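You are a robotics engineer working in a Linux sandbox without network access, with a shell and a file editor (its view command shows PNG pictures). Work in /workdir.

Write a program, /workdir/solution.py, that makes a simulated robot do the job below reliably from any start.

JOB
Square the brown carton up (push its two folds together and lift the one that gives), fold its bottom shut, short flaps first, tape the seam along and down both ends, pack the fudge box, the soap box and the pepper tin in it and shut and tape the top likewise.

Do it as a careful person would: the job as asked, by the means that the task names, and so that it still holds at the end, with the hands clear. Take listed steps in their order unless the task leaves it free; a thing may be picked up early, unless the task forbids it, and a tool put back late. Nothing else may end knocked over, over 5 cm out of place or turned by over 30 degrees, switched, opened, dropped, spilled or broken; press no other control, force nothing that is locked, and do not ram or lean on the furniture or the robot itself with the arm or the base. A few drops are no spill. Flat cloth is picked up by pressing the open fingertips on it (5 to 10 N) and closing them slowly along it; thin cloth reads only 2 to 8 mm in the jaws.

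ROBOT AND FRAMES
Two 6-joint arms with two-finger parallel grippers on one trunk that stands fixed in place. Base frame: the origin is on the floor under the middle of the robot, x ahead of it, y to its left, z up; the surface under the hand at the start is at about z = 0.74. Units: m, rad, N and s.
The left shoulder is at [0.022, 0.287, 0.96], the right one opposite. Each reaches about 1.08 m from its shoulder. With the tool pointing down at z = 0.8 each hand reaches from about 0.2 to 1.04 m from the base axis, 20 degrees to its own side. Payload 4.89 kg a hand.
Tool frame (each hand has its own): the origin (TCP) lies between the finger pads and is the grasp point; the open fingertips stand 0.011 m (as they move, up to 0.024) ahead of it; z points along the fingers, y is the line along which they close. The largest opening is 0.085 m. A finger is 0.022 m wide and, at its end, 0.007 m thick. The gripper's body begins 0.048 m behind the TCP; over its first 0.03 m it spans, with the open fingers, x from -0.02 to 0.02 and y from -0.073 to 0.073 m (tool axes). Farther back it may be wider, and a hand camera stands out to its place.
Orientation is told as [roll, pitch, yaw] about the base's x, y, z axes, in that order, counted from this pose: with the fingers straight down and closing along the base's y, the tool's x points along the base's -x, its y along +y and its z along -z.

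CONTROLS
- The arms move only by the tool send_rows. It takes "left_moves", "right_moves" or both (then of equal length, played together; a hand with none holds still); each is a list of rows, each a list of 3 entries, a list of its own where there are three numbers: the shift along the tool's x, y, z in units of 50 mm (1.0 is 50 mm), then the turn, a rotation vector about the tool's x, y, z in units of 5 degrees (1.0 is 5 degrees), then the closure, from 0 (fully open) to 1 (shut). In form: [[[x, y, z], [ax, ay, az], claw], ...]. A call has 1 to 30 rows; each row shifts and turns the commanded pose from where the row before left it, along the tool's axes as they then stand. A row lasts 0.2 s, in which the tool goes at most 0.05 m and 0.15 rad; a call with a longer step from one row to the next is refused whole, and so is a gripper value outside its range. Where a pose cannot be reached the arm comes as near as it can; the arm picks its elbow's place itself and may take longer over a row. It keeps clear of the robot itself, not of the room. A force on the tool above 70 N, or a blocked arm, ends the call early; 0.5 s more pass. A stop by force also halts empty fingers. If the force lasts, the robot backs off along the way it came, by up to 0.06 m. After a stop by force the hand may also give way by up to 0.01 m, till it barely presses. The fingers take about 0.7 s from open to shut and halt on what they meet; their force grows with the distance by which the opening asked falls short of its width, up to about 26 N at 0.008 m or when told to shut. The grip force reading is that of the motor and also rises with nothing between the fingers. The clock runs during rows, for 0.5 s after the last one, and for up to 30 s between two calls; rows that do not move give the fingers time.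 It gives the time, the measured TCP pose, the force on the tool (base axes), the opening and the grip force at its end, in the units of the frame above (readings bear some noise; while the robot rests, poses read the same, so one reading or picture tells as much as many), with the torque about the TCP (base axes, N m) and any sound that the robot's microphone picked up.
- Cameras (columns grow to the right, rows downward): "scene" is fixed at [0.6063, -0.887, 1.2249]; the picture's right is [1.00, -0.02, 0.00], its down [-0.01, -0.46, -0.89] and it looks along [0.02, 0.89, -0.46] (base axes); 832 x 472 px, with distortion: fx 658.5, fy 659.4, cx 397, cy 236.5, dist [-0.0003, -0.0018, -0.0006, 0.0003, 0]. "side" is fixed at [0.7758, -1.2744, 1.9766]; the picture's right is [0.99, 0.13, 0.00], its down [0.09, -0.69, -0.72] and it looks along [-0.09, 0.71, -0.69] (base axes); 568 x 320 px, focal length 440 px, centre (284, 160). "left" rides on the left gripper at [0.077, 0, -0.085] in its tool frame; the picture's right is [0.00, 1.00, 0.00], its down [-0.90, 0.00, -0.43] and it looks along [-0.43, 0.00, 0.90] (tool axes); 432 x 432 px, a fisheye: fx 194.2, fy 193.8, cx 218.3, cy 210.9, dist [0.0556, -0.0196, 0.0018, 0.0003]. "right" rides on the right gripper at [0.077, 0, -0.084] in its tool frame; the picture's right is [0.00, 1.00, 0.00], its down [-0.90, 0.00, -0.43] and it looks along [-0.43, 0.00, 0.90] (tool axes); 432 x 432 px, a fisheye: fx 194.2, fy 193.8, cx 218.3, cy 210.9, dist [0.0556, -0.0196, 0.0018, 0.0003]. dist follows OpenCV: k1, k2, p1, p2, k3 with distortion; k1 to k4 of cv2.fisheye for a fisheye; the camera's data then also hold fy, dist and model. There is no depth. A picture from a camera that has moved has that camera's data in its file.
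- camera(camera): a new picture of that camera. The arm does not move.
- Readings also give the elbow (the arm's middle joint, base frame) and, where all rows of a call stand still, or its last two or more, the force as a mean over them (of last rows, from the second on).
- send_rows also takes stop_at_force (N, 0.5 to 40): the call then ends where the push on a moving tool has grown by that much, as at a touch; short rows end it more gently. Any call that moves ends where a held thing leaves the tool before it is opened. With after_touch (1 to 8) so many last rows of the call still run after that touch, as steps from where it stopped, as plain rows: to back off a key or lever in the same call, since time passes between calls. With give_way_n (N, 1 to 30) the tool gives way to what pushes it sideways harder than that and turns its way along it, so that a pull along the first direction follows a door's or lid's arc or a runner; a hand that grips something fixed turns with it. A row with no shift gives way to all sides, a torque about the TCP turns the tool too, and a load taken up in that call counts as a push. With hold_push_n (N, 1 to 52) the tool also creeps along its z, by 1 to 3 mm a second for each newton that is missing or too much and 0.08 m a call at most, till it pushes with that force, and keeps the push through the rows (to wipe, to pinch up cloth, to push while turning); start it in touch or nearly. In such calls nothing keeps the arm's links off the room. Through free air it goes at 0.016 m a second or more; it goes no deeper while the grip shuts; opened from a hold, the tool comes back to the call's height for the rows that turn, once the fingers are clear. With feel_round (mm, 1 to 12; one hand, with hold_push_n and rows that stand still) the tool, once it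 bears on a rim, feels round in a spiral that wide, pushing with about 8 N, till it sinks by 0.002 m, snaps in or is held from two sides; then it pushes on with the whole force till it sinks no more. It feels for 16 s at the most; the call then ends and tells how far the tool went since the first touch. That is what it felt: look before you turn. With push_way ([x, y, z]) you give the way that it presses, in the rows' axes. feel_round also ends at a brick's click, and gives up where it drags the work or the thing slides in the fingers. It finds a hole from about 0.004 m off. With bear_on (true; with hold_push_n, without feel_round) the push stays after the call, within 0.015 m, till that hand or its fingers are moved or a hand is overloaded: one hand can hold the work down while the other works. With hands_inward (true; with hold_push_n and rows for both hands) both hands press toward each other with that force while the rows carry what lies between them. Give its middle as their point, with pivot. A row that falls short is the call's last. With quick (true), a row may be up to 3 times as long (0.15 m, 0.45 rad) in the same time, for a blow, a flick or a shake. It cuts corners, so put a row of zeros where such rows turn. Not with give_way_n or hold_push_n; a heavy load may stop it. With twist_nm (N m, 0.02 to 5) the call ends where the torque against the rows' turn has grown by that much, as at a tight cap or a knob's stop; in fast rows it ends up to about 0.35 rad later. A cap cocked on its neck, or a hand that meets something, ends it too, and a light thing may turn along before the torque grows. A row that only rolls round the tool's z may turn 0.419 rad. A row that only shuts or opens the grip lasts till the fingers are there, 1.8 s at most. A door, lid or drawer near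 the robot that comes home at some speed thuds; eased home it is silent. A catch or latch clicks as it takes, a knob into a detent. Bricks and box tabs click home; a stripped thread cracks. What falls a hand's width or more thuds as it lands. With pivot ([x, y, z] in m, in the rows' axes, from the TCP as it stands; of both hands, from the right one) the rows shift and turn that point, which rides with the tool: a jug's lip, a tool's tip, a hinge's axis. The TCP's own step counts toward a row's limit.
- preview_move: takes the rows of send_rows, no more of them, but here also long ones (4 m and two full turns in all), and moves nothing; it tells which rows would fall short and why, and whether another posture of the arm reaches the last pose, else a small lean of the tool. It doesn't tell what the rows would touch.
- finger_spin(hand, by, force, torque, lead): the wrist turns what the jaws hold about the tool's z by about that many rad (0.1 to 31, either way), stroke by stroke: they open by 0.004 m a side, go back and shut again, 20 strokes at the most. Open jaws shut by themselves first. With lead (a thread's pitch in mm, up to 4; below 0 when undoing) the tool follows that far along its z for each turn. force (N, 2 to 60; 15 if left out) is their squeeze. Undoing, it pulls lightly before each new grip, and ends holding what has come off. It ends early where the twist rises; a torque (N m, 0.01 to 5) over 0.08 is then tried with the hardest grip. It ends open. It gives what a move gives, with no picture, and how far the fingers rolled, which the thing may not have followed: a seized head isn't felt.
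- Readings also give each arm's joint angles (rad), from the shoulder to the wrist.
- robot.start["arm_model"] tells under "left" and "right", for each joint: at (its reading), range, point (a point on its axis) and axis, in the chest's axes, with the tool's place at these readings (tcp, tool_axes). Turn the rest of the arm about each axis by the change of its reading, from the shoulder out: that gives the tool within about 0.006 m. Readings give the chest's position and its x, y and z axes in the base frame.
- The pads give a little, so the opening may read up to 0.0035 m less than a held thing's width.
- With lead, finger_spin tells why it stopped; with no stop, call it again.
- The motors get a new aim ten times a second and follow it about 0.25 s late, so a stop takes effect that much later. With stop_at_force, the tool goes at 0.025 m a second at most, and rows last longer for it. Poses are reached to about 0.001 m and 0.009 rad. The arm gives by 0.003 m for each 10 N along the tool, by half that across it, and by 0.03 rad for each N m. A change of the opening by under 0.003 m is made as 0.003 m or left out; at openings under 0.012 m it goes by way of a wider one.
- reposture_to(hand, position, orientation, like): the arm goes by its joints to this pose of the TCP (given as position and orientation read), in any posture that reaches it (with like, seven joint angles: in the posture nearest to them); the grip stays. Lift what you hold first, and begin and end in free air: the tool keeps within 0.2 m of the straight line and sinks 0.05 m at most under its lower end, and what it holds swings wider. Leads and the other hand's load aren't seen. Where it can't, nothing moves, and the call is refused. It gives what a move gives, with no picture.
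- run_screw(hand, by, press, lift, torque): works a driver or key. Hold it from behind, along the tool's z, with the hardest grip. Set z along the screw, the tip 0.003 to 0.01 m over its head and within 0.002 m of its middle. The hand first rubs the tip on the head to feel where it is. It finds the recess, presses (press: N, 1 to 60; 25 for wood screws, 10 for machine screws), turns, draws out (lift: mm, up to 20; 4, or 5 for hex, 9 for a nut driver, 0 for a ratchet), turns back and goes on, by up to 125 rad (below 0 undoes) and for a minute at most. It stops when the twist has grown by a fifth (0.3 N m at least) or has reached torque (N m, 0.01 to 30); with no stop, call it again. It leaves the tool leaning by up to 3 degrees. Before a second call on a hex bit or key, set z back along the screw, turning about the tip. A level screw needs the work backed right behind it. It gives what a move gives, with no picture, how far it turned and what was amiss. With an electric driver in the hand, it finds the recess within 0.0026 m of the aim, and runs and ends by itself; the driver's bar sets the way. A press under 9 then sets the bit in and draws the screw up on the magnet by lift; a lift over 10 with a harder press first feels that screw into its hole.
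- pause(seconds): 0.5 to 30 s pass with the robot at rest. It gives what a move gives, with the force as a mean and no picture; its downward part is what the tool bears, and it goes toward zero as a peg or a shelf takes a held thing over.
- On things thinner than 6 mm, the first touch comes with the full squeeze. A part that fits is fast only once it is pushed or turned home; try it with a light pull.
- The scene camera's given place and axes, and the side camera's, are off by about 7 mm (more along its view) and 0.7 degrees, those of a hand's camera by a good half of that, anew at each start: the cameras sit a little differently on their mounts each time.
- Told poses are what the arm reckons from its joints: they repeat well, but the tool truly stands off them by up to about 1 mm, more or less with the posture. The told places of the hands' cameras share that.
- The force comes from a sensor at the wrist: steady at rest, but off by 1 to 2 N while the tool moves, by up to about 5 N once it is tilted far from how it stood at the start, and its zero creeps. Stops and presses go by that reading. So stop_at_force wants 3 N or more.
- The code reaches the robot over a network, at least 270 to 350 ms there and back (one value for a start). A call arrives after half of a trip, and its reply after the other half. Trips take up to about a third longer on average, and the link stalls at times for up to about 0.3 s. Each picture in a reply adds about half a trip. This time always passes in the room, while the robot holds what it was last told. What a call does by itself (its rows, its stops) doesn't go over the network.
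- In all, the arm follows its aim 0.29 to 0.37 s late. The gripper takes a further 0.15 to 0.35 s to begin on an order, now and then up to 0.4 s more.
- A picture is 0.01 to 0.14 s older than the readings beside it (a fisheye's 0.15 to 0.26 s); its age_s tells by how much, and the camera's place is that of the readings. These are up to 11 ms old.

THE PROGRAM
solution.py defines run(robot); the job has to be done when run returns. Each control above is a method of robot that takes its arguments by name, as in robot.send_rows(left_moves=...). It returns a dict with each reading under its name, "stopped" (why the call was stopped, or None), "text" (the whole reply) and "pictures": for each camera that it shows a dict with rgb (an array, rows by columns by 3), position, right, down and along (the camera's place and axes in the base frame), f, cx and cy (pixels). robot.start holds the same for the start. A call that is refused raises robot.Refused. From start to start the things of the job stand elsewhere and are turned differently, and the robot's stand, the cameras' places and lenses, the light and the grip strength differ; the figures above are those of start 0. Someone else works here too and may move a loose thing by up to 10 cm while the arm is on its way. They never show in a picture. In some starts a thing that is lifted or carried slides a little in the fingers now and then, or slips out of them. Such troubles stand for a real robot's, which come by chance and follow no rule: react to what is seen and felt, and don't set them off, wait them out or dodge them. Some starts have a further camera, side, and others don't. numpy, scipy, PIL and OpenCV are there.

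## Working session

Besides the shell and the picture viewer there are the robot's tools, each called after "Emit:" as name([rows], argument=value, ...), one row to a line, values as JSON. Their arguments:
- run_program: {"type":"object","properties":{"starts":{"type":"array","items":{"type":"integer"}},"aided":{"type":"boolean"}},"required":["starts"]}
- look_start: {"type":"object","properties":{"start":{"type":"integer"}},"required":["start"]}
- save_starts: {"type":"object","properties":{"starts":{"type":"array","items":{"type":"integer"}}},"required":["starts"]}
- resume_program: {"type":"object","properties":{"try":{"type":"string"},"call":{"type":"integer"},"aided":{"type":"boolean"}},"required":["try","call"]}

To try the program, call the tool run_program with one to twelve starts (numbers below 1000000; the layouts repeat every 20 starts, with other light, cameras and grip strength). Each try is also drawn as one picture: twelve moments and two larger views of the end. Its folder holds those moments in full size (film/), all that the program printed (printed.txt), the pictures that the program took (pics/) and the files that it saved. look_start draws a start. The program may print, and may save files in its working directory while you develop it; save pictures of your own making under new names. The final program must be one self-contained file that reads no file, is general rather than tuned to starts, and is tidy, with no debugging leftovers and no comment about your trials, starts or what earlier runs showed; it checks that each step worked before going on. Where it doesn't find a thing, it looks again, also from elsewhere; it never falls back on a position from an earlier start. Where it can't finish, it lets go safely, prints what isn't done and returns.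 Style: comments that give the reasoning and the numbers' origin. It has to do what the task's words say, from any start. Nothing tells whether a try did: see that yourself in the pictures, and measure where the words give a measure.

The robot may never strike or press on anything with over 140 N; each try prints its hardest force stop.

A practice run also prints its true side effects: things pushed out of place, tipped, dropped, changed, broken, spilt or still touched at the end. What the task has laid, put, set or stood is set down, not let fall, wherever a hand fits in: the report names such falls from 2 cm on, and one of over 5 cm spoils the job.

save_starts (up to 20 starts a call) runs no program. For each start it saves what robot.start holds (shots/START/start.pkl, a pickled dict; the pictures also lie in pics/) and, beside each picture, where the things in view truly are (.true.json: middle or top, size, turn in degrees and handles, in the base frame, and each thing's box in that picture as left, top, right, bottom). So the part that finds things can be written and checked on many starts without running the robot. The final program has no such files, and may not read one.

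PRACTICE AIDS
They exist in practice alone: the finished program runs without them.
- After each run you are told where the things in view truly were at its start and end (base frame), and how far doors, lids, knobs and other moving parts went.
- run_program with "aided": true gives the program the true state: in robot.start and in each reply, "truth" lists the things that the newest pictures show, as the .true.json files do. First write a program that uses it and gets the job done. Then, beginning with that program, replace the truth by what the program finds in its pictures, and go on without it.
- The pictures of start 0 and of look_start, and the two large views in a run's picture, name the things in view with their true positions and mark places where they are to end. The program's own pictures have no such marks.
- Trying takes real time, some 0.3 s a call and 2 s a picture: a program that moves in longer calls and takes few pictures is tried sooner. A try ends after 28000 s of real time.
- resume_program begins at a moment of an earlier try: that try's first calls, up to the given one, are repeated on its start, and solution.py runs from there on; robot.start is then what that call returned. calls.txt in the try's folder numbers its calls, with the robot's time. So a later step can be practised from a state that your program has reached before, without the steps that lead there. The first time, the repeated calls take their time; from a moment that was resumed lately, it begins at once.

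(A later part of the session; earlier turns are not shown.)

Emit:
run_program(starts=[809,818,900,902,904,905,907,909,913,916,918,919])

```text
start 809: the program ran to its end; ended at 1077 s after 492 calls; force stops 0; side effects: none; picture: runs/064_start809/film.png
truly, at the start (base frame, m): fudge box middle [0.349, 0.066, 0.767], turned -46.0 degrees; brown carton inside top [0.567, -0.132, 0.828], turned -25.0 degrees; soap box middle [0.428, 0.142, 0.766], turned -46.0 degrees; pepper tin middle [0.507, 0.218, 0.768], turned -46.0 degrees; brown carton back bottom flap middle [0.7, -0.248, 0.752], turned to 0.0 degrees (shut 90.0, open 0.0); brown carton right bottom flap middle [0.734, -0.259, 0.745], turned to -0.0 degrees (shut 90.0, open 0.0); open gear bag middle [0.619, 0.386, 0.794]; brown carton front bottom flap middle [0.546, -0.176, 0.742], turned to 0.0 degrees (shut 90.0, open 0.0); brown carton left bottom flap middle [0.516, -0.158, 0.749], turned to 0.0 degrees (shut 90.0, open 0.0); narrow board middle [0.428, 0.142, 0.744], turned -46.0 degrees; brown carton back wall middle [0.74, -0.163, 0.752], turned to 178.0 degrees (shut 90.0, open 0.0); brown carton right wall middle [0.772, -0.178, 0.745], turned to 2.0 degrees (shut 90.0, open 0.0); brown carton left wall middle [0.554, -0.077, 0.749], turned to 2.0 degrees (shut 90.0, open 0.0); red tape gun middle [0.89, -0.297, 0.769], turned 43.0 degrees; brown carton left top flap middle [0.592, 0.005, 0.749], turned to 0.0 degrees (shut 90.0, open 0.0); brown carton back top flap middle [0.78, -0.078, 0.752], turned to 0.0 degrees (shut 90.0, open 0.0)
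truly, at the end (base frame, m): brown carton middle [0.653, -0.018, 0.792], turned -26.0 degrees; fudge box middle [0.612, -0.097, 0.761], turned -115.0 degrees; brown carton inside top [0.615, -0.096, 0.748], turned -26.0 degrees; soap box middle [0.598, -0.128, 0.796], turned -115.0 degrees; pepper tin middle [0.631, -0.057, 0.799], turned 49.0 degrees; brown carton left top flap middle [0.545, -0.061, 0.838], turned to 91.3 degrees (shut 90.0, open 0.0); brown carton right top flap middle [0.686, -0.131, 0.839], turned to 90.3 degrees (shut 90.0, open 0.0); brown carton back top flap middle [0.598, -0.136, 0.843], turned to 90.0 degrees (shut 90.0, open 0.0); brown carton front top flap middle [0.634, -0.056, 0.843], turned to 90.3 degrees (shut 90.0, open 0.0); brown carton left wall middle [0.506, -0.043, 0.792], turned to 89.3 degrees (shut 90.0, open 0.0); brown carton right wall middle [0.725, -0.149, 0.792], turned to 89.3 degrees (shut 90.0, open 0.0); brown carton back wall middle [0.579, -0.175, 0.792], turned to 90.7 degrees (shut 90.0, open 0.0); brown carton left bottom flap middle [0.545, -0.061, 0.745], turned to 89.7 degrees (shut 90.0, open 0.0); narrow board middle [0.428, 0.142, 0.744], turned -46.0 degrees; brown carton back bottom flap middle [0.598, -0.136, 0.742], turned to 90.0 degrees (shut 90.0, open 0.0); brown carton front bottom flap middle [0.634, -0.056, 0.742], turned to 90.0 degrees (shut 90.0, open 0.0)
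truly, parts that move: brown carton back bottom flap turns from 90 (shut) to 0 (open) degrees: 0 at the start, 0 to 90.3 on the way, 90 at the end; brown carton right bottom flap turns from 90 (shut) to 0 (open) degrees: -0 at the start, -0 to 149.2 on the way, 89.7 at the end; brown carton front bottom flap turns from 90 (shut) to 0 (open) degrees: 0 at the start, 0 to 90.4 on the way, 90 at the end; brown carton left bottom flap turns from 90 (shut) to 0 (open) degrees: 0 at the start, 0 to 152.7 on the way, 89.7 at the end; brown carton back wall turns from 90 (shut) to 0 (open) degrees: 178 at the start, 47.3 to 178 on the way, 90.7 at the end; brown carton right wall turns from 90 (shut) to 0 (open) degrees: 2 at the start, 2 to 132.7 on the way, 89.3 at the end; brown carton left wall turns from 90 (shut) to 0 (open) degrees: 2 at the start, 2 to 132.7 on the way, 89.3 at the end; brown carton left top flap turns from 90 (shut) to 0 (open) degrees: 0 at the start, 0 to 151 on the way, 91.3 at the end
The carton is packed and taped shut.

start 818: the program ran to its end; ended at 1120 s after 528 calls; force stops 0; side effects: none; picture: runs/064_start818/film.png
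truly, at the start (base frame, m): brown carton middle [0.611, 0.03, 0.742], turned -34.0 degrees; fudge box middle [0.359, 0.129, 0.767], turned -43.0 degrees; brown carton inside top [0.586, -0.007, 0.828], turned -34.0 degrees; soap box middle [0.433, 0.21, 0.766], turned -43.0 degrees; pepper tin middle [0.508, 0.291, 0.768], turned -43.0 degrees; open gear bag middle [0.619, 0.456, 0.794]; brown carton back bottom flap middle [0.7, -0.143, 0.752], turned to 0.0 degrees (shut 90.0, open 0.0); narrow board middle [0.433, 0.21, 0.744], turned -43.0 degrees; brown carton right bottom flap middle [0.731, -0.159, 0.745], turned to -0.0 degrees (shut 90.0, open 0.0); brown carton front bottom flap middle [0.559, -0.048, 0.742], turned to 0.0 degrees (shut 90.0, open 0.0); brown carton left bottom flap middle [0.532, -0.025, 0.749], turned to 0.0 degrees (shut 90.0, open 0.0); brown carton back wall middle [0.752, -0.065, 0.752], turned to 178.0 degrees (shut 90.0, open 0.0); brown carton left top flap middle [0.632, 0.124, 0.749], turned to 0.0 degrees (shut 90.0, open 0.0); brown carton right wall middle [0.781, -0.084, 0.745], turned to 2.0 degrees (shut 90.0, open 0.0); carton leaflet middle [0.836, 0.249, 0.873], turned -44.0 degrees; brown carton left wall middle [0.582, 0.049, 0.749], turned to 2.0 degrees (shut 90.0, open 0.0)
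truly, at the end (base frame, m): brown carton middle [0.659, 0.051, 0.792], turned -26.0 degrees; fudge box middle [0.62, -0.028, 0.761], turned -116.0 degrees; brown carton inside top [0.621, -0.027, 0.748], turned -26.0 degrees; soap box middle [0.61, -0.059, 0.796], turned -116.0 degrees; pepper tin middle [0.636, 0.008, 0.799], turned 36.0 degrees; brown carton left top flap middle [0.55, 0.007, 0.838], turned to 91.0 degrees (shut 90.0, open 0.0); brown carton right top flap middle [0.692, -0.061, 0.838], turned to 91.0 degrees (shut 90.0, open 0.0); brown carton back top flap middle [0.602, -0.066, 0.843], turned to 90.1 degrees (shut 90.0, open 0.0); brown carton front top flap middle [0.64, 0.012, 0.843], turned to 90.3 degrees (shut 90.0, open 0.0); brown carton left wall middle [0.511, 0.026, 0.792], turned to 90.1 degrees (shut 90.0, open 0.0); brown carton right wall middle [0.731, -0.08, 0.792], turned to 90.1 degrees (shut 90.0, open 0.0); brown carton back wall middle [0.583, -0.105, 0.792], turned to 89.9 degrees (shut 90.0, open 0.0); brown carton left bottom flap middle [0.55, 0.007, 0.745], turned to 89.7 degrees (shut 90.0, open 0.0); narrow board middle [0.433, 0.21, 0.744], turned -43.0 degrees; brown carton back bottom flap middle [0.602, -0.066, 0.742], turned to 90.0 degrees (shut 90.0, open 0.0); brown carton front bottom flap middle [0.64, 0.012, 0.742], turned to 90.0 degrees (shut 90.0, open 0.0)
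truly, parts that move: brown carton back bottom flap turns from 90 (shut) to 0 (open) degrees: 0 at the start, 0 to 90.3 on the way, 90 at the end; brown carton right bottom flap turns from 90 (shut) to 0 (open) degrees: -0 at the start, -0 to 155.2 on the way, 89.9 at the end; brown carton front bottom flap turns from 90 (shut) to 0 (open) degrees: 0 at the start, 0 to 90.3 on the way, 90 at the end; brown carton left bottom flap turns from 90 (shut) to 0 (open) degrees: 0 at the start, 0 to 147.4 on the way, 89.7 at the end; brown carton back wall turns from 90 (shut) to 0 (open) degrees: 178 at the start, 46.7 to 178 on the way, 89.9 at the end; brown carton left top flap turns from 90 (shut) to 0 (open) degrees: 0 at the start, 0 to 150.4 on the way, 91 at the end; brown carton right wall turns from 90 (shut) to 0 (open) degrees: 2 at the start, 2 to 133.3 on the way, 90.1 at the end; brown carton left wall turns from 90 (shut) to 0 (open) degrees: 2 at the start, 2 to 133.3 on the way, 90.1 at the end
pack, try 1: what the hand held has left it
pack, try 2: what the hand held has left it
The carton is packed and taped shut.

start 900: the program ran to its end; ended at 1049 s after 492 calls; force stops 0; side effects: none; picture: runs/064_start900/film.png
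truly, at the start (base frame, m): brown carton middle [0.611, -0.115, 0.742], turned -37.0 degrees; fudge box middle [0.351, -0.02, 0.767], turned -36.0 degrees; brown carton inside top [0.585, -0.151, 0.828], turned -37.0 degrees; soap box middle [0.415, 0.07, 0.766], turned -36.0 degrees; pepper tin middle [0.479, 0.16, 0.768], turned -36.0 degrees; open gear bag middle [0.619, 0.315, 0.794]; carton leaflet middle [0.868, 0.133, 0.873], turned -47.0 degrees; brown carton left top flap middle [0.637, -0.022, 0.749], turned to 0.0 degrees (shut 90.0, open 0.0); narrow board middle [0.415, 0.07, 0.744], turned -36.0 degrees; brown carton back bottom flap middle [0.69, -0.292, 0.752], turned to 0.0 degrees (shut 90.0, open 0.0); brown carton right bottom flap middle [0.721, -0.31, 0.745], turned to -0.0 degrees (shut 90.0, open 0.0); brown carton front top flap middle [0.668, -0.04, 0.742], turned to 0.0 degrees (shut 90.0, open 0.0); brown carton left wall middle [0.583, -0.094, 0.749], turned to 2.0 degrees (shut 90.0, open 0.0); red tape gun middle [0.869, -0.36, 0.769], turned 36.0 degrees; brown carton back wall middle [0.747, -0.218, 0.752], turned to 178.0 degrees (shut 90.0, open 0.0); brown carton right wall middle [0.775, -0.239, 0.745], turned to 2.0 degrees (shut 90.0, open 0.0)
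truly, at the end (base frame, m): brown carton middle [0.655, -0.102, 0.792], turned -26.0 degrees; fudge box middle [0.614, -0.183, 0.761], turned -116.0 degrees; brown carton inside top [0.617, -0.181, 0.748], turned -26.0 degrees; soap box middle [0.599, -0.214, 0.796], turned -116.0 degrees; pepper tin middle [0.633, -0.143, 0.799], turned 73.0 degrees; brown carton left top flap middle [0.545, -0.146, 0.838], turned to 91.1 degrees (shut 90.0, open 0.0); brown carton right top flap middle [0.687, -0.214, 0.839], turned to 90.7 degrees (shut 90.0, open 0.0); brown carton back top flap middle [0.597, -0.219, 0.843], turned to 90.1 degrees (shut 90.0, open 0.0); brown carton front top flap middle [0.636, -0.141, 0.843], turned to 90.3 degrees (shut 90.0, open 0.0); brown carton left wall middle [0.507, -0.127, 0.792], turned to 90.3 degrees (shut 90.0, open 0.0); brown carton right wall middle [0.726, -0.234, 0.792], turned to 90.3 degrees (shut 90.0, open 0.0); brown carton back wall middle [0.578, -0.258, 0.792], turned to 89.7 degrees (shut 90.0, open 0.0); brown carton left bottom flap middle [0.545, -0.146, 0.745], turned to 89.7 degrees (shut 90.0, open 0.0); brown carton right bottom flap middle [0.687, -0.214, 0.745], turned to 89.7 degrees (shut 90.0, open 0.0); brown carton back bottom flap middle [0.597, -0.219, 0.742], turned to 90.0 degrees (shut 90.0, open 0.0); narrow board middle [0.415, 0.07, 0.744], turned -36.0 degrees
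truly, parts that move: brown carton left top flap turns from 90 (shut) to 0 (open) degrees: 0 at the start, 0 to 151.2 on the way, 91.1 at the end; brown carton back bottom flap turns from 90 (shut) to 0 (open) degrees: 0 at the start, 0 to 90.3 on the way, 90 at the end; brown carton right bottom flap turns from 90 (shut) to 0 (open) degrees: -0 at the start, -0 to 150.8 on the way, 89.7 at the end; brown carton front top flap turns from 90 (shut) to 0 (open) degrees: 0 at the start, -0.1 to 90.3 on the way, 90.3 at the end; brown carton left wall turns from 90 (shut) to 0 (open) degrees: 2 at the start, 2 to 133 on the way, 90.3 at the end; brown carton back wall turns from 90 (shut) to 0 (open) degrees: 178 at the start, 47 to 178 on the way, 89.7 at the end; brown carton right wall turns from 90 (shut) to 0 (open) degrees: 2 at the start, 2 to 133 on the way, 90.3 at the end; brown carton right top flap turns from 90 (shut) to 0 (open) degrees: -0 at the start, -0 to 149.6 on the way, 90.7 at the end
The carton is packed and taped shut.

start 902: the program ran to its end; ended at 1054 s after 489 calls; force stops 0; side effects: none; picture: runs/064_start902/film.png
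truly, at the start (base frame, m): brown carton middle [0.637, -0.063, 0.742], turned -46.0 degrees; fudge box middle [0.368, 0.117, 0.767], turned -44.0 degrees; brown carton inside top [0.605, -0.094, 0.828], turned -46.0 degrees; soap box middle [0.445, 0.196, 0.766], turned -44.0 degrees; pepper tin middle [0.522, 0.275, 0.768], turned -44.0 degrees; open gear bag middle [0.654, 0.421, 0.794]; carton leaflet middle [0.92, 0.253, 0.873], turned -43.0 degrees; brown carton back bottom flap middle [0.687, -0.25, 0.752], turned to 0.0 degrees (shut 90.0, open 0.0); brown carton left top flap middle [0.677, 0.025, 0.749], turned to 0.0 degrees (shut 90.0, open 0.0); brown carton front bottom flap middle [0.569, -0.128, 0.742], turned to 0.0 degrees (shut 90.0, open 0.0); brown carton right bottom flap middle [0.714, -0.273, 0.745], turned to -0.0 degrees (shut 90.0, open 0.0); brown carton left bottom flap middle [0.548, -0.1, 0.749], turned to 0.0 degrees (shut 90.0, open 0.0); brown carton back wall middle [0.755, -0.185, 0.752], turned to 178.0 degrees (shut 90.0, open 0.0); brown carton front top flap middle [0.704, 0.002, 0.742], turned to 0.0 degrees (shut 90.0, open 0.0); brown carton right wall middle [0.779, -0.21, 0.745], turned to 2.0 degrees (shut 90.0, open 0.0); brown carton left wall middle [0.612, -0.037, 0.749], turned to 2.0 degrees (shut 90.0, open 0.0)
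truly, at the end (base frame, m): brown carton middle [0.692, 0.005, 0.792], turned -25.0 degrees; fudge box middle [0.655, -0.074, 0.761], turned -115.0 degrees; brown carton inside top [0.654, -0.073, 0.748], turned -25.0 degrees; soap box middle [0.639, -0.107, 0.796], turned -115.0 degrees; pepper tin middle [0.672, -0.039, 0.799], turned 49.0 degrees; brown carton left top flap middle [0.584, -0.04, 0.838], turned to 91.1 degrees (shut 90.0, open 0.0); brown carton right top flap middle [0.726, -0.108, 0.838], turned to 91.5 degrees (shut 90.0, open 0.0); brown carton back top flap middle [0.637, -0.113, 0.843], turned to 90.1 degrees (shut 90.0, open 0.0); brown carton front top flap middle [0.673, -0.034, 0.843], turned to 90.3 degrees (shut 90.0, open 0.0); brown carton left wall middle [0.545, -0.021, 0.792], turned to 89.4 degrees (shut 90.0, open 0.0); brown carton right wall middle [0.765, -0.126, 0.792], turned to 89.4 degrees (shut 90.0, open 0.0); brown carton back wall middle [0.618, -0.152, 0.792], turned to 90.6 degrees (shut 90.0, open 0.0); brown carton left bottom flap middle [0.584, -0.04, 0.745], turned to 89.7 degrees (shut 90.0, open 0.0); brown carton right bottom flap middle [0.726, -0.108, 0.746], turned to 90.1 degrees (shut 90.0, open 0.0); brown carton back bottom flap middle [0.637, -0.113, 0.742], turned to 90.0 degrees (shut 90.0, open 0.0); brown carton front bottom flap middle [0.673, -0.034, 0.742], turned to 90.0 degrees (shut 90.0, open 0.0)
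truly, parts that move: brown carton back bottom flap turns from 90 (shut) to 0 (open) degrees: 0 at the start, 0 to 90.3 on the way, 90 at the end; brown carton left top flap turns from 90 (shut) to 0 (open) degrees: 0 at the start, 0 to 149.9 on the way, 91.1 at the end; brown carton front bottom flap turns from 90 (shut) to 0 (open) degrees: 0 at the start, 0 to 90.3 on the way, 90 at the end; brown carton right bottom flap turns from 90 (shut) to 0 (open) degrees: -0 at the start, -0 to 155.2 on the way, 90.1 at the end; brown carton left bottom flap turns from 90 (shut) to 0 (open) degrees: 0 at the start, 0 to 147.1 on the way, 89.7 at the end; brown carton back wall turns from 90 (shut) to 0 (open) degrees: 178 at the start, 47.1 to 178 on the way, 90.6 at the end; brown carton front top flap turns from 90 (shut) to 0 (open) degrees: 0 at the start, 0 to 90.3 on the way, 90.3 at the end; brown carton right wall turns from 90 (shut) to 0 (open) degrees: 2 at the start, 2 to 132.9 on the way, 89.4 at the end
The carton is packed and taped shut.

start 904: the program ran to its end; ended at 1083 s after 492 calls; force stops 0; side effects: none; picture: runs/064_start904/film.png
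truly, at the start (base frame, m): brown carton middle [0.644, -0.081, 0.742], turned -17.0 degrees; fudge box middle [0.402, 0.008, 0.767], turned -36.0 degrees; brown carton inside top [0.631, -0.124, 0.828], turned -17.0 degrees; soap box middle [0.468, 0.097, 0.766], turned -36.0 degrees; pepper tin middle [0.533, 0.185, 0.768], turned -36.0 degrees; open gear bag middle [0.654, 0.35, 0.794]; brown carton back bottom flap middle [0.78, -0.22, 0.752], turned to 0.0 degrees (shut 90.0, open 0.0); brown carton front bottom flap middle [0.617, -0.171, 0.742], turned to 0.0 degrees (shut 90.0, open 0.0); brown carton right bottom flap middle [0.815, -0.226, 0.745], turned to -0.0 degrees (shut 90.0, open 0.0); brown carton left bottom flap middle [0.584, -0.158, 0.749], turned to 0.0 degrees (shut 90.0, open 0.0); brown carton back wall middle [0.807, -0.13, 0.752], turned to 178.0 degrees (shut 90.0, open 0.0); red tape gun middle [0.921, -0.385, 0.769], turned 40.0 degrees; narrow board middle [0.468, 0.097, 0.744], turned -36.0 degrees; brown carton left top flap middle [0.635, 0.015, 0.749], turned to 0.0 degrees (shut 90.0, open 0.0); brown carton left wall middle [0.61, -0.071, 0.749], turned to 2.0 degrees (shut 90.0, open 0.0); brown carton front top flap middle [0.67, 0.009, 0.742], turned to 0.0 degrees (shut 90.0, open 0.0)
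truly, at the end (base frame, m): brown carton middle [0.689, -0.067, 0.792], turned -24.0 degrees; fudge box middle [0.653, -0.147, 0.761], turned -115.0 degrees; brown carton inside top [0.654, -0.146, 0.748], turned -24.0 degrees; soap box middle [0.636, -0.179, 0.796], turned -114.0 degrees; pepper tin middle [0.669, -0.106, 0.799], turned 59.0 degrees; brown carton left top flap middle [0.581, -0.115, 0.838], turned to 91.1 degrees (shut 90.0, open 0.0); brown carton right top flap middle [0.725, -0.177, 0.838], turned to 91.6 degrees (shut 90.0, open 0.0); brown carton back top flap middle [0.634, -0.185, 0.843], turned to 90.1 degrees (shut 90.0, open 0.0); brown carton front top flap middle [0.672, -0.106, 0.843], turned to 90.3 degrees (shut 90.0, open 0.0); brown carton left wall middle [0.541, -0.097, 0.792], turned to 90.9 degrees (shut 90.0, open 0.0); brown carton right wall middle [0.765, -0.195, 0.792], turned to 90.9 degrees (shut 90.0, open 0.0); brown carton back wall middle [0.617, -0.225, 0.792], turned to 89.1 degrees (shut 90.0, open 0.0); brown carton left bottom flap middle [0.581, -0.115, 0.745], turned to 89.7 degrees (shut 90.0, open 0.0); narrow board middle [0.468, 0.097, 0.744], turned -36.0 degrees; brown carton back bottom flap middle [0.634, -0.185, 0.742], turned to 90.0 degrees (shut 90.0, open 0.0); brown carton front bottom flap middle [0.672, -0.106, 0.742], turned to 90.0 degrees (shut 90.0, open 0.0)
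truly, parts that move: brown carton back bottom flap turns from 90 (shut) to 0 (open) degrees: 0 at the start, 0 to 90.3 on the way, 90 at the end; brown carton front bottom flap turns from 90 (shut) to 0 (open) degrees: 0 at the start, 0 to 90.4 on the way, 90 at the end; brown carton right bottom flap turns from 90 (shut) to 0 (open) degrees: -0 at the start, -0 to 152.3 on the way, 89.7 at the end; brown carton left bottom flap turns from 90 (shut) to 0 (open) degrees: 0 at the start, 0 to 149.2 on the way, 89.7 at the end; brown carton back wall turns from 90 (shut) to 0 (open) degrees: 178 at the start, 46.9 to 178 on the way, 89.1 at the end; brown carton left top flap turns from 90 (shut) to 0 (open) degrees: 0 at the start, 0 to 150.7 on the way, 91.1 at the end; brown carton left wall turns from 90 (shut) to 0 (open) degrees: 2 at the start, 2 to 133.1 on the way, 90.9 at the end; brown carton front top flap turns from 90 (shut) to 0 (open) degrees: 0 at the start, 0 to 90.4 on the way, 90.3 at the end
The carton is packed and taped shut.

start 905: the program ran to its end; ended at 1062 s after 493 calls; force stops 0; side effects: none; picture: runs/064_start905/film.png
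truly, at the start (base frame, m): brown carton middle [0.634, -0.143, 0.742], turned -44.0 degrees; fudge box middle [0.432, -0.027, 0.767], turned -45.0 degrees; brown carton inside top [0.603, -0.175, 0.828], turned -44.0 degrees; soap box middle [0.509, 0.051, 0.766], turned -45.0 degrees; pepper tin middle [0.587, 0.129, 0.768], turned -45.0 degrees; narrow board middle [0.509, 0.051, 0.744], turned -45.0 degrees; brown carton left top flap middle [0.672, -0.055, 0.749], turned to 0.0 degrees (shut 90.0, open 0.0); open gear bag middle [0.69, 0.315, 0.794]; brown carton left wall middle [0.609, -0.119, 0.749], turned to 2.0 degrees (shut 90.0, open 0.0); brown carton front top flap middle [0.7, -0.076, 0.742], turned to 0.0 degrees (shut 90.0, open 0.0); brown carton front bottom flap middle [0.568, -0.21, 0.742], turned to 0.0 degrees (shut 90.0, open 0.0); brown carton left bottom flap middle [0.546, -0.183, 0.749], turned to 0.0 degrees (shut 90.0, open 0.0); brown carton back bottom flap middle [0.69, -0.329, 0.752], turned to 0.0 degrees (shut 90.0, open 0.0); brown carton right bottom flap middle [0.717, -0.351, 0.745], turned to -0.0 degrees (shut 90.0, open 0.0); brown carton back wall middle [0.755, -0.262, 0.752], turned to 178.0 degrees (shut 90.0, open 0.0); brown carton right wall middle [0.78, -0.287, 0.745], turned to 2.0 degrees (shut 90.0, open 0.0)
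truly, at the end (base frame, m): brown carton middle [0.702, -0.09, 0.792], turned -25.0 degrees; fudge box middle [0.668, -0.168, 0.761], turned -115.0 degrees; brown carton inside top [0.666, -0.169, 0.748], turned -25.0 degrees; soap box middle [0.654, -0.2, 0.796], turned -115.0 degrees; pepper tin middle [0.685, -0.132, 0.799], turned 51.0 degrees; brown carton left top flap middle [0.596, -0.136, 0.838], turned to 91.1 degrees (shut 90.0, open 0.0); brown carton right top flap middle [0.739, -0.202, 0.838], turned to 90.9 degrees (shut 90.0, open 0.0); brown carton back top flap middle [0.65, -0.209, 0.843], turned to 90.1 degrees (shut 90.0, open 0.0); brown carton front top flap middle [0.684, -0.129, 0.843], turned to 90.3 degrees (shut 90.0, open 0.0); brown carton left wall middle [0.556, -0.119, 0.792], turned to 89.3 degrees (shut 90.0, open 0.0); brown carton right wall middle [0.778, -0.22, 0.792], turned to 89.3 degrees (shut 90.0, open 0.0); brown carton back wall middle [0.632, -0.249, 0.792], turned to 90.7 degrees (shut 90.0, open 0.0); brown carton left bottom flap middle [0.596, -0.136, 0.745], turned to 89.7 degrees (shut 90.0, open 0.0); narrow board middle [0.509, 0.051, 0.744], turned -45.0 degrees; brown carton right bottom flap middle [0.739, -0.202, 0.745], turned to 89.7 degrees (shut 90.0, open 0.0); brown carton back bottom flap middle [0.65, -0.209, 0.742], turned to 90.0 degrees (shut 90.0, open 0.0)
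truly, parts that move: brown carton left top flap turns from 90 (shut) to 0 (open) degrees: 0 at the start, 0 to 150.7 on the way, 91.1 at the end; brown carton left wall turns from 90 (shut) to 0 (open) degrees: 2 at the start, 2 to 134.3 on the way, 89.3 at the end; brown carton front top flap turns from 90 (shut) to 0 (open) degrees: 0 at the start, 0 to 90.3 on the way, 90.3 at the end; brown carton front bottom flap turns from 90 (shut) to 0 (open) degrees: 0 at the start, 0 to 90.4 on the way, 90 at the end; brown carton left bottom flap turns from 90 (shut) to 0 (open) degrees: 0 at the start, 0 to 148.4 on the way, 89.7 at the end; brown carton back bottom flap turns from 90 (shut) to 0 (open) degrees: 0 at the start, -1.8 to 90.4 on the way, 90 at the end; brown carton right bottom flap turns from 90 (shut) to 0 (open) degrees: -0 at the start, -0 to 152.5 on the way, 89.7 at the end; brown carton back wall turns from 90 (shut) to 0 (open) degrees: 178 at the start, 45.7 to 178 on the way, 90.7 at the end
The carton is packed and taped shut.

start 907: the program ran to its end; ended at 729 s after 357 calls; force stops 8, the hardest at 70 N; side effects: none; picture: runs/064_start907/film.png
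truly, at the start (base frame, m): brown carton middle [0.633, -0.088, 0.742], turned -45.0 degrees; fudge box middle [0.539, 0.241, 0.767], turned 144.0 degrees; brown carton inside top [0.601, -0.12, 0.828], turned -45.0 degrees; soap box middle [0.474, 0.153, 0.766], turned 144.0 degrees; pepper tin middle [0.409, 0.064, 0.768], turned 144.0 degrees; brown carton back bottom flap middle [0.687, -0.275, 0.752], turned to 0.0 degrees (shut 90.0, open 0.0); narrow board middle [0.474, 0.153, 0.744], turned 144.0 degrees; brown carton right bottom flap middle [0.714, -0.297, 0.745], turned to -0.0 degrees (shut 90.0, open 0.0); brown carton back wall middle [0.753, -0.209, 0.752], turned to 178.0 degrees (shut 90.0, open 0.0); open gear bag middle [0.654, 0.35, 0.794]; brown carton back top flap middle [0.819, -0.142, 0.752], turned to 0.0 degrees (shut 90.0, open 0.0); brown carton left top flap middle [0.672, 0.0, 0.749], turned to 0.0 degrees (shut 90.0, open 0.0); brown carton front bottom flap middle [0.567, -0.155, 0.742], turned to 0.0 degrees (shut 90.0, open 0.0); brown carton left wall middle [0.608, -0.064, 0.749], turned to 2.0 degrees (shut 90.0, open 0.0); brown carton left bottom flap middle [0.544, -0.127, 0.749], turned to 0.0 degrees (shut 90.0, open 0.0); red tape gun middle [0.936, -0.371, 0.769], turned 45.0 degrees
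truly, at the end (base frame, m): brown carton middle [0.689, -0.064, 0.792], turned -25.0 degrees; fudge box middle [0.539, 0.241, 0.767], turned 144.0 degrees; brown carton inside top [0.652, -0.143, 0.748], turned -25.0 degrees; soap box middle [0.474, 0.153, 0.766], turned 144.0 degrees; pepper tin middle [0.409, 0.064, 0.768], turned 144.0 degrees; brown carton left top flap middle [0.543, -0.092, 0.882], turned to 1.4 degrees (shut 90.0, open 0.0); brown carton right top flap middle [0.762, -0.194, 0.882], turned to 1.4 degrees (shut 90.0, open 0.0); brown carton front top flap middle [0.689, -0.064, 0.886], turned to 0.5 degrees (shut 90.0, open 0.0); brown carton left wall middle [0.542, -0.092, 0.792], turned to 89.3 degrees (shut 90.0, open 0.0); brown carton right wall middle [0.763, -0.195, 0.792], turned to 89.3 degrees (shut 90.0, open 0.0); brown carton back top flap middle [0.617, -0.222, 0.886], turned to 0.8 degrees (shut 90.0, open 0.0); red tape gun middle [0.934, -0.376, 0.769], turned 45.0 degrees; brown carton left bottom flap middle [0.582, -0.109, 0.746], turned to 89.8 degrees (shut 90.0, open 0.0); brown carton right bottom flap middle [0.724, -0.177, 0.747], turned to 91.6 degrees (shut 90.0, open 0.0); brown carton front bottom flap middle [0.67, -0.103, 0.742], turned to 90.1 degrees (shut 90.0, open 0.0); narrow board middle [0.474, 0.153, 0.744], turned 144.0 degrees
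truly, parts that move: brown carton back bottom flap turns from 90 (shut) to 0 (open) degrees: 0 at the start, 0 to 90.3 on the way, 90 at the end; brown carton right bottom flap turns from 90 (shut) to 0 (open) degrees: -0 at the start, -0 to 157.2 on the way, 91.6 at the end; brown carton back wall turns from 90 (shut) to 0 (open) degrees: 178 at the start, 46.6 to 178 on the way, 90.7 at the end; brown carton back top flap turns from 90 (shut) to 0 (open) degrees: 0 at the start, 0 to 1.2 on the way, 0.8 at the end; brown carton left top flap turns from 90 (shut) to 0 (open) degrees: 0 at the start, 0 to 5.6 on the way, 1.4 at the end; brown carton front bottom flap turns from 90 (shut) to 0 (open) degrees: 0 at the start, 0 to 90.3 on the way, 90.1 at the end; brown carton left wall turns from 90 (shut) to 0 (open) degrees: 2 at the start, 2 to 133.4 on the way, 89.3 at the end; brown carton left bottom flap turns from 90 (shut) to 0 (open) degrees: 0 at the start, 0 to 144.6 on the way, 89.8 at the end
pack, try 1: a move ended early (stopped in row 15 (left hand): the force on the tool passed its limit at 70 N (the readings are from after the stop); the commanded pose is now the measured one)
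pack, try 2: a move ended early (stopped in row 3 (left hand): the force on the tool passed its limit at 70 N (the readings are from after the stop); the commanded pose is now the measured one)
pack, try 3: a move ended early (stopped in row 3 (left hand): the force on the tool passed its limit at 70 N (the readings are from after the stop); the commanded pose is now the measured one)
pack, try 4: a move ended early (stopped in row 3 (left hand): the force on the tool passed its limit at 70 N (the readings are from after the stop); the commanded pose is now the measured one)
pack, try 5: a move ended early (stopped in row 3 (left hand): the force on the tool passed its limit at 70 N (the readings are from after the stop); the commanded pose is now the measured one)
pack, try 6: a move ended early (stopped in row 3 (left hand): the force on the tool passed its limit at 70 N (the readings are from after the stop); the commanded pose is now the measured one)
pack, try 7: a move ended early (stopped in row 3 (left hand): the force on the tool passed its limit at 70 N (the readings are from after the stop); the commanded pose is now the measured one)
pack, try 8: a move ended early (stopped in row 3 (left hand): the force on the tool passed its limit at 70 N (the readings are from after the stop); the commanded pose is now the measured one)
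Stopped, because a move ended early (stopped in row 3 (left hand): the force on the tool passed its limit at 70 N (the readings are from after the stop); the commanded pose is now the measured one). Not done: packing the fudge box, packing the soap box, packing the pepper tin, shutting and taping its top, putting the tape gun back.

start 909: the program ran to its end; ended at 1057 s after 497 calls; force stops 0; side effects: none; picture: runs/064_start909/film.png
truly, at the start (base frame, m): brown carton middle [0.586, -0.091, 0.742], turned -25.0 degrees; fudge box middle [0.349, 0.066, 0.767], turned -46.0 degrees; brown carton inside top [0.567, -0.132, 0.828], turned -25.0 degrees; soap box middle [0.428, 0.142, 0.766], turned -46.0 degrees; pepper tin middle [0.507, 0.218, 0.768], turned -46.0 degrees; open gear bag middle [0.619, 0.386, 0.794]; brown carton front bottom flap middle [0.546, -0.176, 0.742], turned to 0.0 degrees (shut 90.0, open 0.0); brown carton left bottom flap middle [0.516, -0.158, 0.749], turned to 0.0 degrees (shut 90.0, open 0.0); brown carton back bottom flap middle [0.7, -0.248, 0.752], turned to 0.0 degrees (shut 90.0, open 0.0); narrow board middle [0.428, 0.142, 0.744], turned -46.0 degrees; brown carton left wall middle [0.554, -0.077, 0.749], turned to 2.0 degrees (shut 90.0, open 0.0); brown carton right bottom flap middle [0.734, -0.259, 0.745], turned to -0.0 degrees (shut 90.0, open 0.0); carton leaflet middle [0.849, 0.177, 0.873], turned -43.0 degrees; brown carton back wall middle [0.74, -0.163, 0.752], turned to 178.0 degrees (shut 90.0, open 0.0); brown carton left top flap middle [0.592, 0.005, 0.749], turned to 0.0 degrees (shut 90.0, open 0.0); brown carton right wall middle [0.772, -0.178, 0.745], turned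 to 2.0 degrees (shut 90.0, open 0.0)
truly, at the end (base frame, m): brown carton middle [0.657, -0.026, 0.792], turned -24.0 degrees; fudge box middle [0.622, -0.105, 0.761], turned -114.0 degrees; brown carton inside top [0.621, -0.105, 0.748], turned -24.0 degrees; soap box middle [0.608, -0.138, 0.796], turned -115.0 degrees; pepper tin middle [0.638, -0.071, 0.799], turned 49.0 degrees; brown carton left top flap middle [0.55, -0.073, 0.839], turned to 90.7 degrees (shut 90.0, open 0.0); brown carton right top flap middle [0.693, -0.138, 0.839], turned to 90.8 degrees (shut 90.0, open 0.0); brown carton back top flap middle [0.604, -0.146, 0.843], turned to 90.1 degrees (shut 90.0, open 0.0); brown carton front top flap middle [0.639, -0.066, 0.843], turned to 90.3 degrees (shut 90.0, open 0.0); brown carton left wall middle [0.51, -0.056, 0.792], turned to 89.7 degrees (shut 90.0, open 0.0); brown carton right wall middle [0.733, -0.155, 0.792], turned to 89.7 degrees (shut 90.0, open 0.0); brown carton back wall middle [0.587, -0.185, 0.792], turned to 90.3 degrees (shut 90.0, open 0.0); brown carton left bottom flap middle [0.55, -0.073, 0.745], turned to 89.7 degrees (shut 90.0, open 0.0); brown carton back bottom flap middle [0.604, -0.146, 0.742], turned to 90.0 degrees (shut 90.0, open 0.0); narrow board middle [0.428, 0.142, 0.744], turned -46.0 degrees; red tape gun middle [0.886, -0.299, 0.769], turned 43.0 degrees
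truly, parts that move: brown carton front bottom flap turns from 90 (shut) to 0 (open) degrees: 0 at the start, 0 to 90.4 on the way, 90 at the end; brown carton left bottom flap turns from 90 (shut) to 0 (open) degrees: 0 at the start, 0 to 148.7 on the way, 89.7 at the end; brown carton back bottom flap turns from 90 (shut) to 0 (open) degrees: 0 at the start, 0 to 90.4 on the way, 90 at the end; brown carton left wall turns from 90 (shut) to 0 (open) degrees: 2 at the start, 2 to 133.4 on the way, 89.7 at the end; brown carton right bottom flap turns from 90 (shut) to 0 (open) degrees: -0 at the start, -0 to 152.3 on the way, 89.7 at the end; brown carton back wall turns from 90 (shut) to 0 (open) degrees: 178 at the start, 46.6 to 178 on the way, 90.3 at the end; brown carton left top flap turns from 90 (shut) to 0 (open) degrees: 0 at the start, 0 to 149.7 on the way, 90.7 at the end; brown carton right wall turns from 90 (shut) to 0 (open) degrees: 2 at the start, 2 to 133.4 on the way, 89.7 at the end
The carton is packed and taped shut.

start 913: the program ran to its end; ended at 1338 s after 609 calls; force stops 0; side effects: none; picture: runs/064_start913/film.png
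truly, at the start (base frame, m): brown carton middle [0.633, -0.018, 0.742], turned -45.0 degrees; fudge box middle [0.385, 0.103, 0.767], turned -45.0 degrees; brown carton inside top [0.601, -0.049, 0.828], turned -45.0 degrees; soap box middle [0.463, 0.18, 0.766], turned -45.0 degrees; pepper tin middle [0.541, 0.258, 0.768], turned -45.0 degrees; open gear bag middle [0.654, 0.421, 0.794]; brown carton back bottom flap middle [0.687, -0.204, 0.752], turned to 0.0 degrees (shut 90.0, open 0.0); brown carton right bottom flap middle [0.714, -0.226, 0.745], turned to -0.0 degrees (shut 90.0, open 0.0); brown carton back wall middle [0.753, -0.138, 0.752], turned to 178.0 degrees (shut 90.0, open 0.0); narrow board middle [0.463, 0.18, 0.744], turned -45.0 degrees; brown carton right wall middle [0.778, -0.163, 0.745], turned to 2.0 degrees (shut 90.0, open 0.0); brown carton front bottom flap middle [0.567, -0.084, 0.742], turned to 0.0 degrees (shut 90.0, open 0.0); brown carton left bottom flap middle [0.544, -0.056, 0.749], turned to 0.0 degrees (shut 90.0, open 0.0); brown carton left wall middle [0.608, 0.007, 0.749], turned to 2.0 degrees (shut 90.0, open 0.0); brown carton back top flap middle [0.819, -0.071, 0.752], turned to 0.0 degrees (shut 90.0, open 0.0); brown carton right top flap middle [0.841, -0.099, 0.745], turned to -0.0 degrees (shut 90.0, open 0.0)
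truly, at the end (base frame, m): brown carton middle [0.685, 0.012, 0.792], turned -29.0 degrees; fudge box middle [0.642, -0.067, 0.761], turned -118.0 degrees; brown carton inside top [0.643, -0.064, 0.748], turned -29.0 degrees; soap box middle [0.625, -0.096, 0.796], turned -119.0 degrees; pepper tin middle [0.66, -0.031, 0.799], turned 31.0 degrees; brown carton left top flap middle [0.576, -0.026, 0.838], turned to 91.6 degrees (shut 90.0, open 0.0); brown carton right top flap middle [0.713, -0.103, 0.839], turned to 90.5 degrees (shut 90.0, open 0.0); brown carton back top flap middle [0.625, -0.103, 0.843], turned to 90.0 degrees (shut 90.0, open 0.0); brown carton front top flap middle [0.664, -0.025, 0.843], turned to 90.3 degrees (shut 90.0, open 0.0); brown carton left wall middle [0.537, -0.006, 0.792], turned to 88.8 degrees (shut 90.0, open 0.0); brown carton right wall middle [0.751, -0.123, 0.792], turned to 88.8 degrees (shut 90.0, open 0.0); brown carton back wall middle [0.604, -0.141, 0.792], turned to 91.2 degrees (shut 90.0, open 0.0); brown carton left bottom flap middle [0.576, -0.026, 0.745], turned to 89.7 degrees (shut 90.0, open 0.0); narrow board middle [0.463, 0.18, 0.744], turned -45.0 degrees; brown carton back bottom flap middle [0.625, -0.103, 0.742], turned to 90.0 degrees (shut 90.0, open 0.0); brown carton front bottom flap middle [0.664, -0.025, 0.742], turned to 90.0 degrees (shut 90.0, open 0.0)
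truly, parts that move: brown carton back bottom flap turns from 90 (shut) to 0 (open) degrees: 0 at the start, 0 to 90.3 on the way, 90 at the end; brown carton right bottom flap turns from 90 (shut) to 0 (open) degrees: -0 at the start, -0 to 149.4 on the way, 89.7 at the end; brown carton back wall turns from 90 (shut) to 0 (open) degrees: 178 at the start, 46.9 to 178 on the way, 91.2 at the end; brown carton right wall turns from 90 (shut) to 0 (open) degrees: 2 at the start, 2 to 133.1 on the way, 88.8 at the end; brown carton front bottom flap turns from 90 (shut) to 0 (open) degrees: 0 at the start, 0 to 90.4 on the way, 90 at the end; brown carton left bottom flap turns from 90 (shut) to 0 (open) degrees: 0 at the start, 0 to 152.8 on the way, 89.7 at the end; brown carton left wall turns from 90 (shut) to 0 (open) degrees: 2 at the start, 2 to 133.1 on the way, 88.8 at the end; brown carton back top flap turns from 90 (shut) to 0 (open) degrees: 0 at the start, -1.3 to 90.3 on the way, 90 at the end
stand on, try 1: the carton has not turned over
stand on, try 2: the carton has not turned over
stand on, try 3: the carton has not turned over
The carton is packed and taped shut.

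start 916: the program ran to its end; ended at 1003 s after 478 calls; force stops 0; side effects: none; picture: runs/064_start916/film.png
truly, at the start (base frame, m): brown carton middle [0.66, -0.06, 0.742], turned -77.0 degrees; fudge box middle [0.536, 0.16, 0.767], turned 131.0 degrees; brown carton inside top [0.616, -0.07, 0.828], turned -77.0 degrees; soap box middle [0.453, 0.088, 0.766], turned 131.0 degrees; pepper tin middle [0.371, 0.015, 0.768], turned 131.0 degrees; open gear bag middle [0.654, 0.35, 0.794]; brown carton back wall middle [0.699, -0.225, 0.752], turned to 178.0 degrees (shut 90.0, open 0.0); brown carton back bottom flap middle [0.608, -0.247, 0.752], turned to 0.0 degrees (shut 90.0, open 0.0); brown carton right bottom flap middle [0.62, -0.28, 0.745], turned to -0.0 degrees (shut 90.0, open 0.0); brown carton back top flap middle [0.79, -0.203, 0.752], turned to 0.0 degrees (shut 90.0, open 0.0); narrow board middle [0.453, 0.088, 0.744], turned 131.0 degrees; carton leaflet middle [0.896, 0.149, 0.873], turned -49.0 degrees; brown carton left wall middle [0.651, -0.026, 0.749], turned to 2.0 degrees (shut 90.0, open 0.0); brown carton front bottom flap middle [0.568, -0.082, 0.742], turned to 0.0 degrees (shut 90.0, open 0.0); brown carton left top flap middle [0.739, -0.005, 0.749], turned to 0.0 degrees (shut 90.0, open 0.0); brown carton left bottom flap middle [0.564, -0.047, 0.749], turned to 0.0 degrees (shut 90.0, open 0.0)
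truly, at the end (base frame, m): brown carton middle [0.689, -0.066, 0.792], turned -26.0 degrees; fudge box middle [0.653, -0.147, 0.761], turned 64.0 degrees; brown carton inside top [0.652, -0.144, 0.748], turned -26.0 degrees; soap box middle [0.637, -0.178, 0.796], turned 64.0 degrees; pepper tin middle [0.671, -0.112, 0.799], turned -104.0 degrees; brown carton left top flap middle [0.582, -0.111, 0.839], turned to 90.2 degrees (shut 90.0, open 0.0); brown carton right top flap middle [0.723, -0.179, 0.839], turned to 90.2 degrees (shut 90.0, open 0.0); brown carton back top flap middle [0.634, -0.184, 0.843], turned to 90.0 degrees (shut 90.0, open 0.0); brown carton front top flap middle [0.671, -0.105, 0.843], turned to 90.3 degrees (shut 90.0, open 0.0); brown carton left wall middle [0.543, -0.092, 0.792], turned to 89.5 degrees (shut 90.0, open 0.0); brown carton right wall middle [0.762, -0.197, 0.792], turned to 89.5 degrees (shut 90.0, open 0.0); brown carton back wall middle [0.616, -0.223, 0.792], turned to 90.5 degrees (shut 90.0, open 0.0); brown carton left bottom flap middle [0.582, -0.111, 0.745], turned to 89.7 degrees (shut 90.0, open 0.0); brown carton back bottom flap middle [0.634, -0.184, 0.742], turned to 90.0 degrees (shut 90.0, open 0.0); narrow board middle [0.45, 0.098, 0.744], turned 132.0 degrees; brown carton front bottom flap middle [0.671, -0.105, 0.742], turned to 90.0 degrees (shut 90.0, open 0.0)
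truly, parts that move: brown carton back wall turns from 90 (shut) to 0 (open) degrees: 178 at the start, 45.8 to 178 on the way, 90.5 at the end; brown carton back bottom flap turns from 90 (shut) to 0 (open) degrees: 0 at the start, -0.1 to 90.3 on the way, 90 at the end; brown carton right bottom flap turns from 90 (shut) to 0 (open) degrees: -0 at the start, -0 to 146.1 on the way, 89.7 at the end; brown carton back top flap turns from 90 (shut) to 0 (open) degrees: 0 at the start, -0.4 to 90.3 on the way, 90 at the end; brown carton left wall turns from 90 (shut) to 0 (open) degrees: 2 at the start, 2 to 134.2 on the way, 89.5 at the end; brown carton front bottom flap turns from 90 (shut) to 0 (open) degrees: 0 at the start, 0 to 90.4 on the way, 90 at the end; brown carton left top flap turns from 90 (shut) to 0 (open) degrees: 0 at the start, 0 to 149.1 on the way, 90.2 at the end; brown carton left bottom flap turns from 90 (shut) to 0 (open) degrees: 0 at the start, 0 to 153.8 on the way, 89.7 at the end
The carton is packed and taped shut.

start 918: the program ran to its end; ended at 1114 s after 519 calls; force stops 0; side effects: none; picture: runs/064_start918/film.png
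truly, at the start (base frame, m): brown carton middle [0.611, 0.03, 0.742], turned -34.0 degrees; fudge box middle [0.359, 0.129, 0.767], turned -43.0 degrees; brown carton inside top [0.586, -0.007, 0.828], turned -34.0 degrees; soap box middle [0.433, 0.21, 0.766], turned -43.0 degrees; pepper tin middle [0.508, 0.291, 0.768], turned -43.0 degrees; brown carton back bottom flap middle [0.7, -0.143, 0.752], turned to 0.0 degrees (shut 90.0, open 0.0); brown carton right bottom flap middle [0.731, -0.159, 0.745], turned to -0.0 degrees (shut 90.0, open 0.0); brown carton back wall middle [0.752, -0.065, 0.752], turned to 178.0 degrees (shut 90.0, open 0.0); open gear bag middle [0.619, 0.456, 0.794]; narrow board middle [0.433, 0.21, 0.744], turned -43.0 degrees; brown carton right wall middle [0.781, -0.084, 0.745], turned to 2.0 degrees (shut 90.0, open 0.0); brown carton front bottom flap middle [0.559, -0.048, 0.742], turned to 0.0 degrees (shut 90.0, open 0.0); brown carton left bottom flap middle [0.532, -0.025, 0.749], turned to 0.0 degrees (shut 90.0, open 0.0); brown carton left top flap middle [0.632, 0.124, 0.749], turned to 0.0 degrees (shut 90.0, open 0.0); brown carton left wall middle [0.582, 0.049, 0.749], turned to 2.0 degrees (shut 90.0, open 0.0); brown carton back top flap middle [0.804, 0.013, 0.752], turned to 0.0 degrees (shut 90.0, open 0.0)
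truly, at the end (base frame, m): brown carton middle [0.641, 0.048, 0.792], turned -25.0 degrees; fudge box middle [0.605, -0.031, 0.761], turned -114.0 degrees; brown carton inside top [0.605, -0.031, 0.748], turned -25.0 degrees; soap box middle [0.59, -0.061, 0.796], turned -114.0 degrees; pepper tin middle [0.623, 0.012, 0.799], turned 55.0 degrees; brown carton left top flap middle [0.534, 0.002, 0.838], turned to 91.0 degrees (shut 90.0, open 0.0); brown carton right top flap middle [0.676, -0.064, 0.839], turned to 90.8 degrees (shut 90.0, open 0.0); brown carton back top flap middle [0.587, -0.071, 0.843], turned to 90.1 degrees (shut 90.0, open 0.0); brown carton front top flap middle [0.623, 0.009, 0.843], turned to 90.3 degrees (shut 90.0, open 0.0); brown carton left wall middle [0.494, 0.02, 0.792], turned to 89.7 degrees (shut 90.0, open 0.0); brown carton right wall middle [0.716, -0.082, 0.792], turned to 89.7 degrees (shut 90.0, open 0.0); brown carton back wall middle [0.569, -0.11, 0.792], turned to 90.3 degrees (shut 90.0, open 0.0); brown carton left bottom flap middle [0.534, 0.002, 0.745], turned to 89.7 degrees (shut 90.0, open 0.0); brown carton right bottom flap middle [0.676, -0.064, 0.745], turned to 89.7 degrees (shut 90.0, open 0.0); narrow board middle [0.433, 0.21, 0.744], turned -43.0 degrees; brown carton back bottom flap middle [0.587, -0.071, 0.742], turned to 90.0 degrees (shut 90.0, open 0.0)
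truly, parts that move: brown carton back bottom flap turns from 90 (shut) to 0 (open) degrees: 0 at the start, 0 to 90.3 on the way, 90 at the end; brown carton right bottom flap turns from 90 (shut) to 0 (open) degrees: -0 at the start, -0 to 154.8 on the way, 89.7 at the end; brown carton back wall turns from 90 (shut) to 0 (open) degrees: 178 at the start, 47.4 to 178 on the way, 90.3 at the end; brown carton right wall turns from 90 (shut) to 0 (open) degrees: 2 at the start, 2 to 132.6 on the way, 89.7 at the end; brown carton front bottom flap turns from 90 (shut) to 0 (open) degrees: 0 at the start, 0 to 90.3 on the way, 90 at the end; brown carton left bottom flap turns from 90 (shut) to 0 (open) degrees: 0 at the start, 0 to 146.7 on the way, 89.7 at the end; brown carton left top flap turns from 90 (shut) to 0 (open) degrees: 0 at the start, 0 to 150.5 on the way, 91 at the end; brown carton left wall turns from 90 (shut) to 0 (open) degrees: 2 at the start, 2 to 132.6 on the way, 89.7 at the end
pack, try 1: the pepper tin has not come to stand
The carton is packed and taped shut.

start 919: the program ran to its end; ended at 1046 s after 493 calls; force stops 0; side effects: none; picture: runs/064_start919/film.png
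truly, at the start (base frame, m): brown carton middle [0.611, -0.194, 0.742], turned -30.0 degrees; fudge box middle [0.392, 0.031, 0.767], turned -63.0 degrees; brown carton inside top [0.589, -0.233, 0.828], turned -30.0 degrees; soap box middle [0.49, 0.081, 0.766], turned -63.0 degrees; pepper tin middle [0.588, 0.132, 0.768], turned -63.0 degrees; brown carton back bottom flap middle [0.71, -0.361, 0.752], turned to 0.0 degrees (shut 90.0, open 0.0); brown carton right bottom flap middle [0.743, -0.376, 0.745], turned to -0.0 degrees (shut 90.0, open 0.0); open gear bag middle [0.654, 0.28, 0.794]; narrow board middle [0.49, 0.081, 0.744], turned -63.0 degrees; brown carton back wall middle [0.758, -0.281, 0.752], turned to 178.0 degrees (shut 90.0, open 0.0); brown carton right wall middle [0.788, -0.298, 0.745], turned to 2.0 degrees (shut 90.0, open 0.0); brown carton front bottom flap middle [0.564, -0.275, 0.742], turned to 0.0 degrees (shut 90.0, open 0.0); brown carton left bottom flap middle [0.536, -0.254, 0.749], turned to 0.0 degrees (shut 90.0, open 0.0); red tape gun middle [0.928, -0.389, 0.769], turned 68.0 degrees; brown carton back top flap middle [0.805, -0.2, 0.752], turned to 0.0 degrees (shut 90.0, open 0.0); brown carton left wall middle [0.581, -0.177, 0.749], turned to 2.0 degrees (shut 90.0, open 0.0)
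truly, at the end (base frame, m): brown carton middle [0.681, -0.121, 0.792], turned -27.0 degrees; fudge box middle [0.644, -0.201, 0.761], turned -117.0 degrees; brown carton inside top [0.641, -0.199, 0.748], turned -27.0 degrees; soap box middle [0.628, -0.231, 0.796], turned -117.0 degrees; pepper tin middle [0.662, -0.165, 0.799], turned 30.0 degrees; brown carton left top flap middle [0.574, -0.163, 0.839], turned to 90.5 degrees (shut 90.0, open 0.0); brown carton right top flap middle [0.713, -0.236, 0.838], turned to 91.6 degrees (shut 90.0, open 0.0); brown carton back top flap middle [0.625, -0.24, 0.843], turned to 90.0 degrees (shut 90.0, open 0.0); brown carton front top flap middle [0.661, -0.16, 0.843], turned to 90.3 degrees (shut 90.0, open 0.0); brown carton left wall middle [0.535, -0.144, 0.792], turned to 88.5 degrees (shut 90.0, open 0.0); brown carton right wall middle [0.752, -0.255, 0.792], turned to 88.5 degrees (shut 90.0, open 0.0); brown carton back wall middle [0.606, -0.278, 0.792], turned to 91.5 degrees (shut 90.0, open 0.0); brown carton left bottom flap middle [0.574, -0.163, 0.745], turned to 89.7 degrees (shut 90.0, open 0.0); brown carton back bottom flap middle [0.625, -0.24, 0.742], turned to 90.0 degrees (shut 90.0, open 0.0); narrow board middle [0.49, 0.081, 0.744], turned -63.0 degrees; brown carton front bottom flap middle [0.661, -0.16, 0.742], turned to 90.0 degrees (shut 90.0, open 0.0)
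truly, parts that move: brown carton back bottom flap turns from 90 (shut) to 0 (open) degrees: 0 at the start, 0 to 90.4 on the way, 90 at the end; brown carton right bottom flap turns from 90 (shut) to 0 (open) degrees: -0 at the start, -0 to 154.7 on the way, 89.8 at the end; brown carton back wall turns from 90 (shut) to 0 (open) degrees: 178 at the start, 46.7 to 178 on the way, 91.5 at the end; brown carton right wall turns from 90 (shut) to 0 (open) degrees: 2 at the start, 2 to 133.3 on the way, 88.5 at the end; brown carton front bottom flap turns from 90 (shut) to 0 (open) degrees: 0 at the start, 0 to 90.3 on the way, 90 at the end; brown carton left bottom flap turns from 90 (shut) to 0 (open) degrees: 0 at the start, 0 to 147.1 on the way, 89.7 at the end; brown carton back top flap turns from 90 (shut) to 0 (open) degrees: 0 at the start, 0 to 90.3 on the way, 90 at the end; brown carton left wall turns from 90 (shut) to 0 (open) degrees: 2 at the start, 2 to 133.3 on the way, 88.5 at the end
The carton is packed and taped shut.
```

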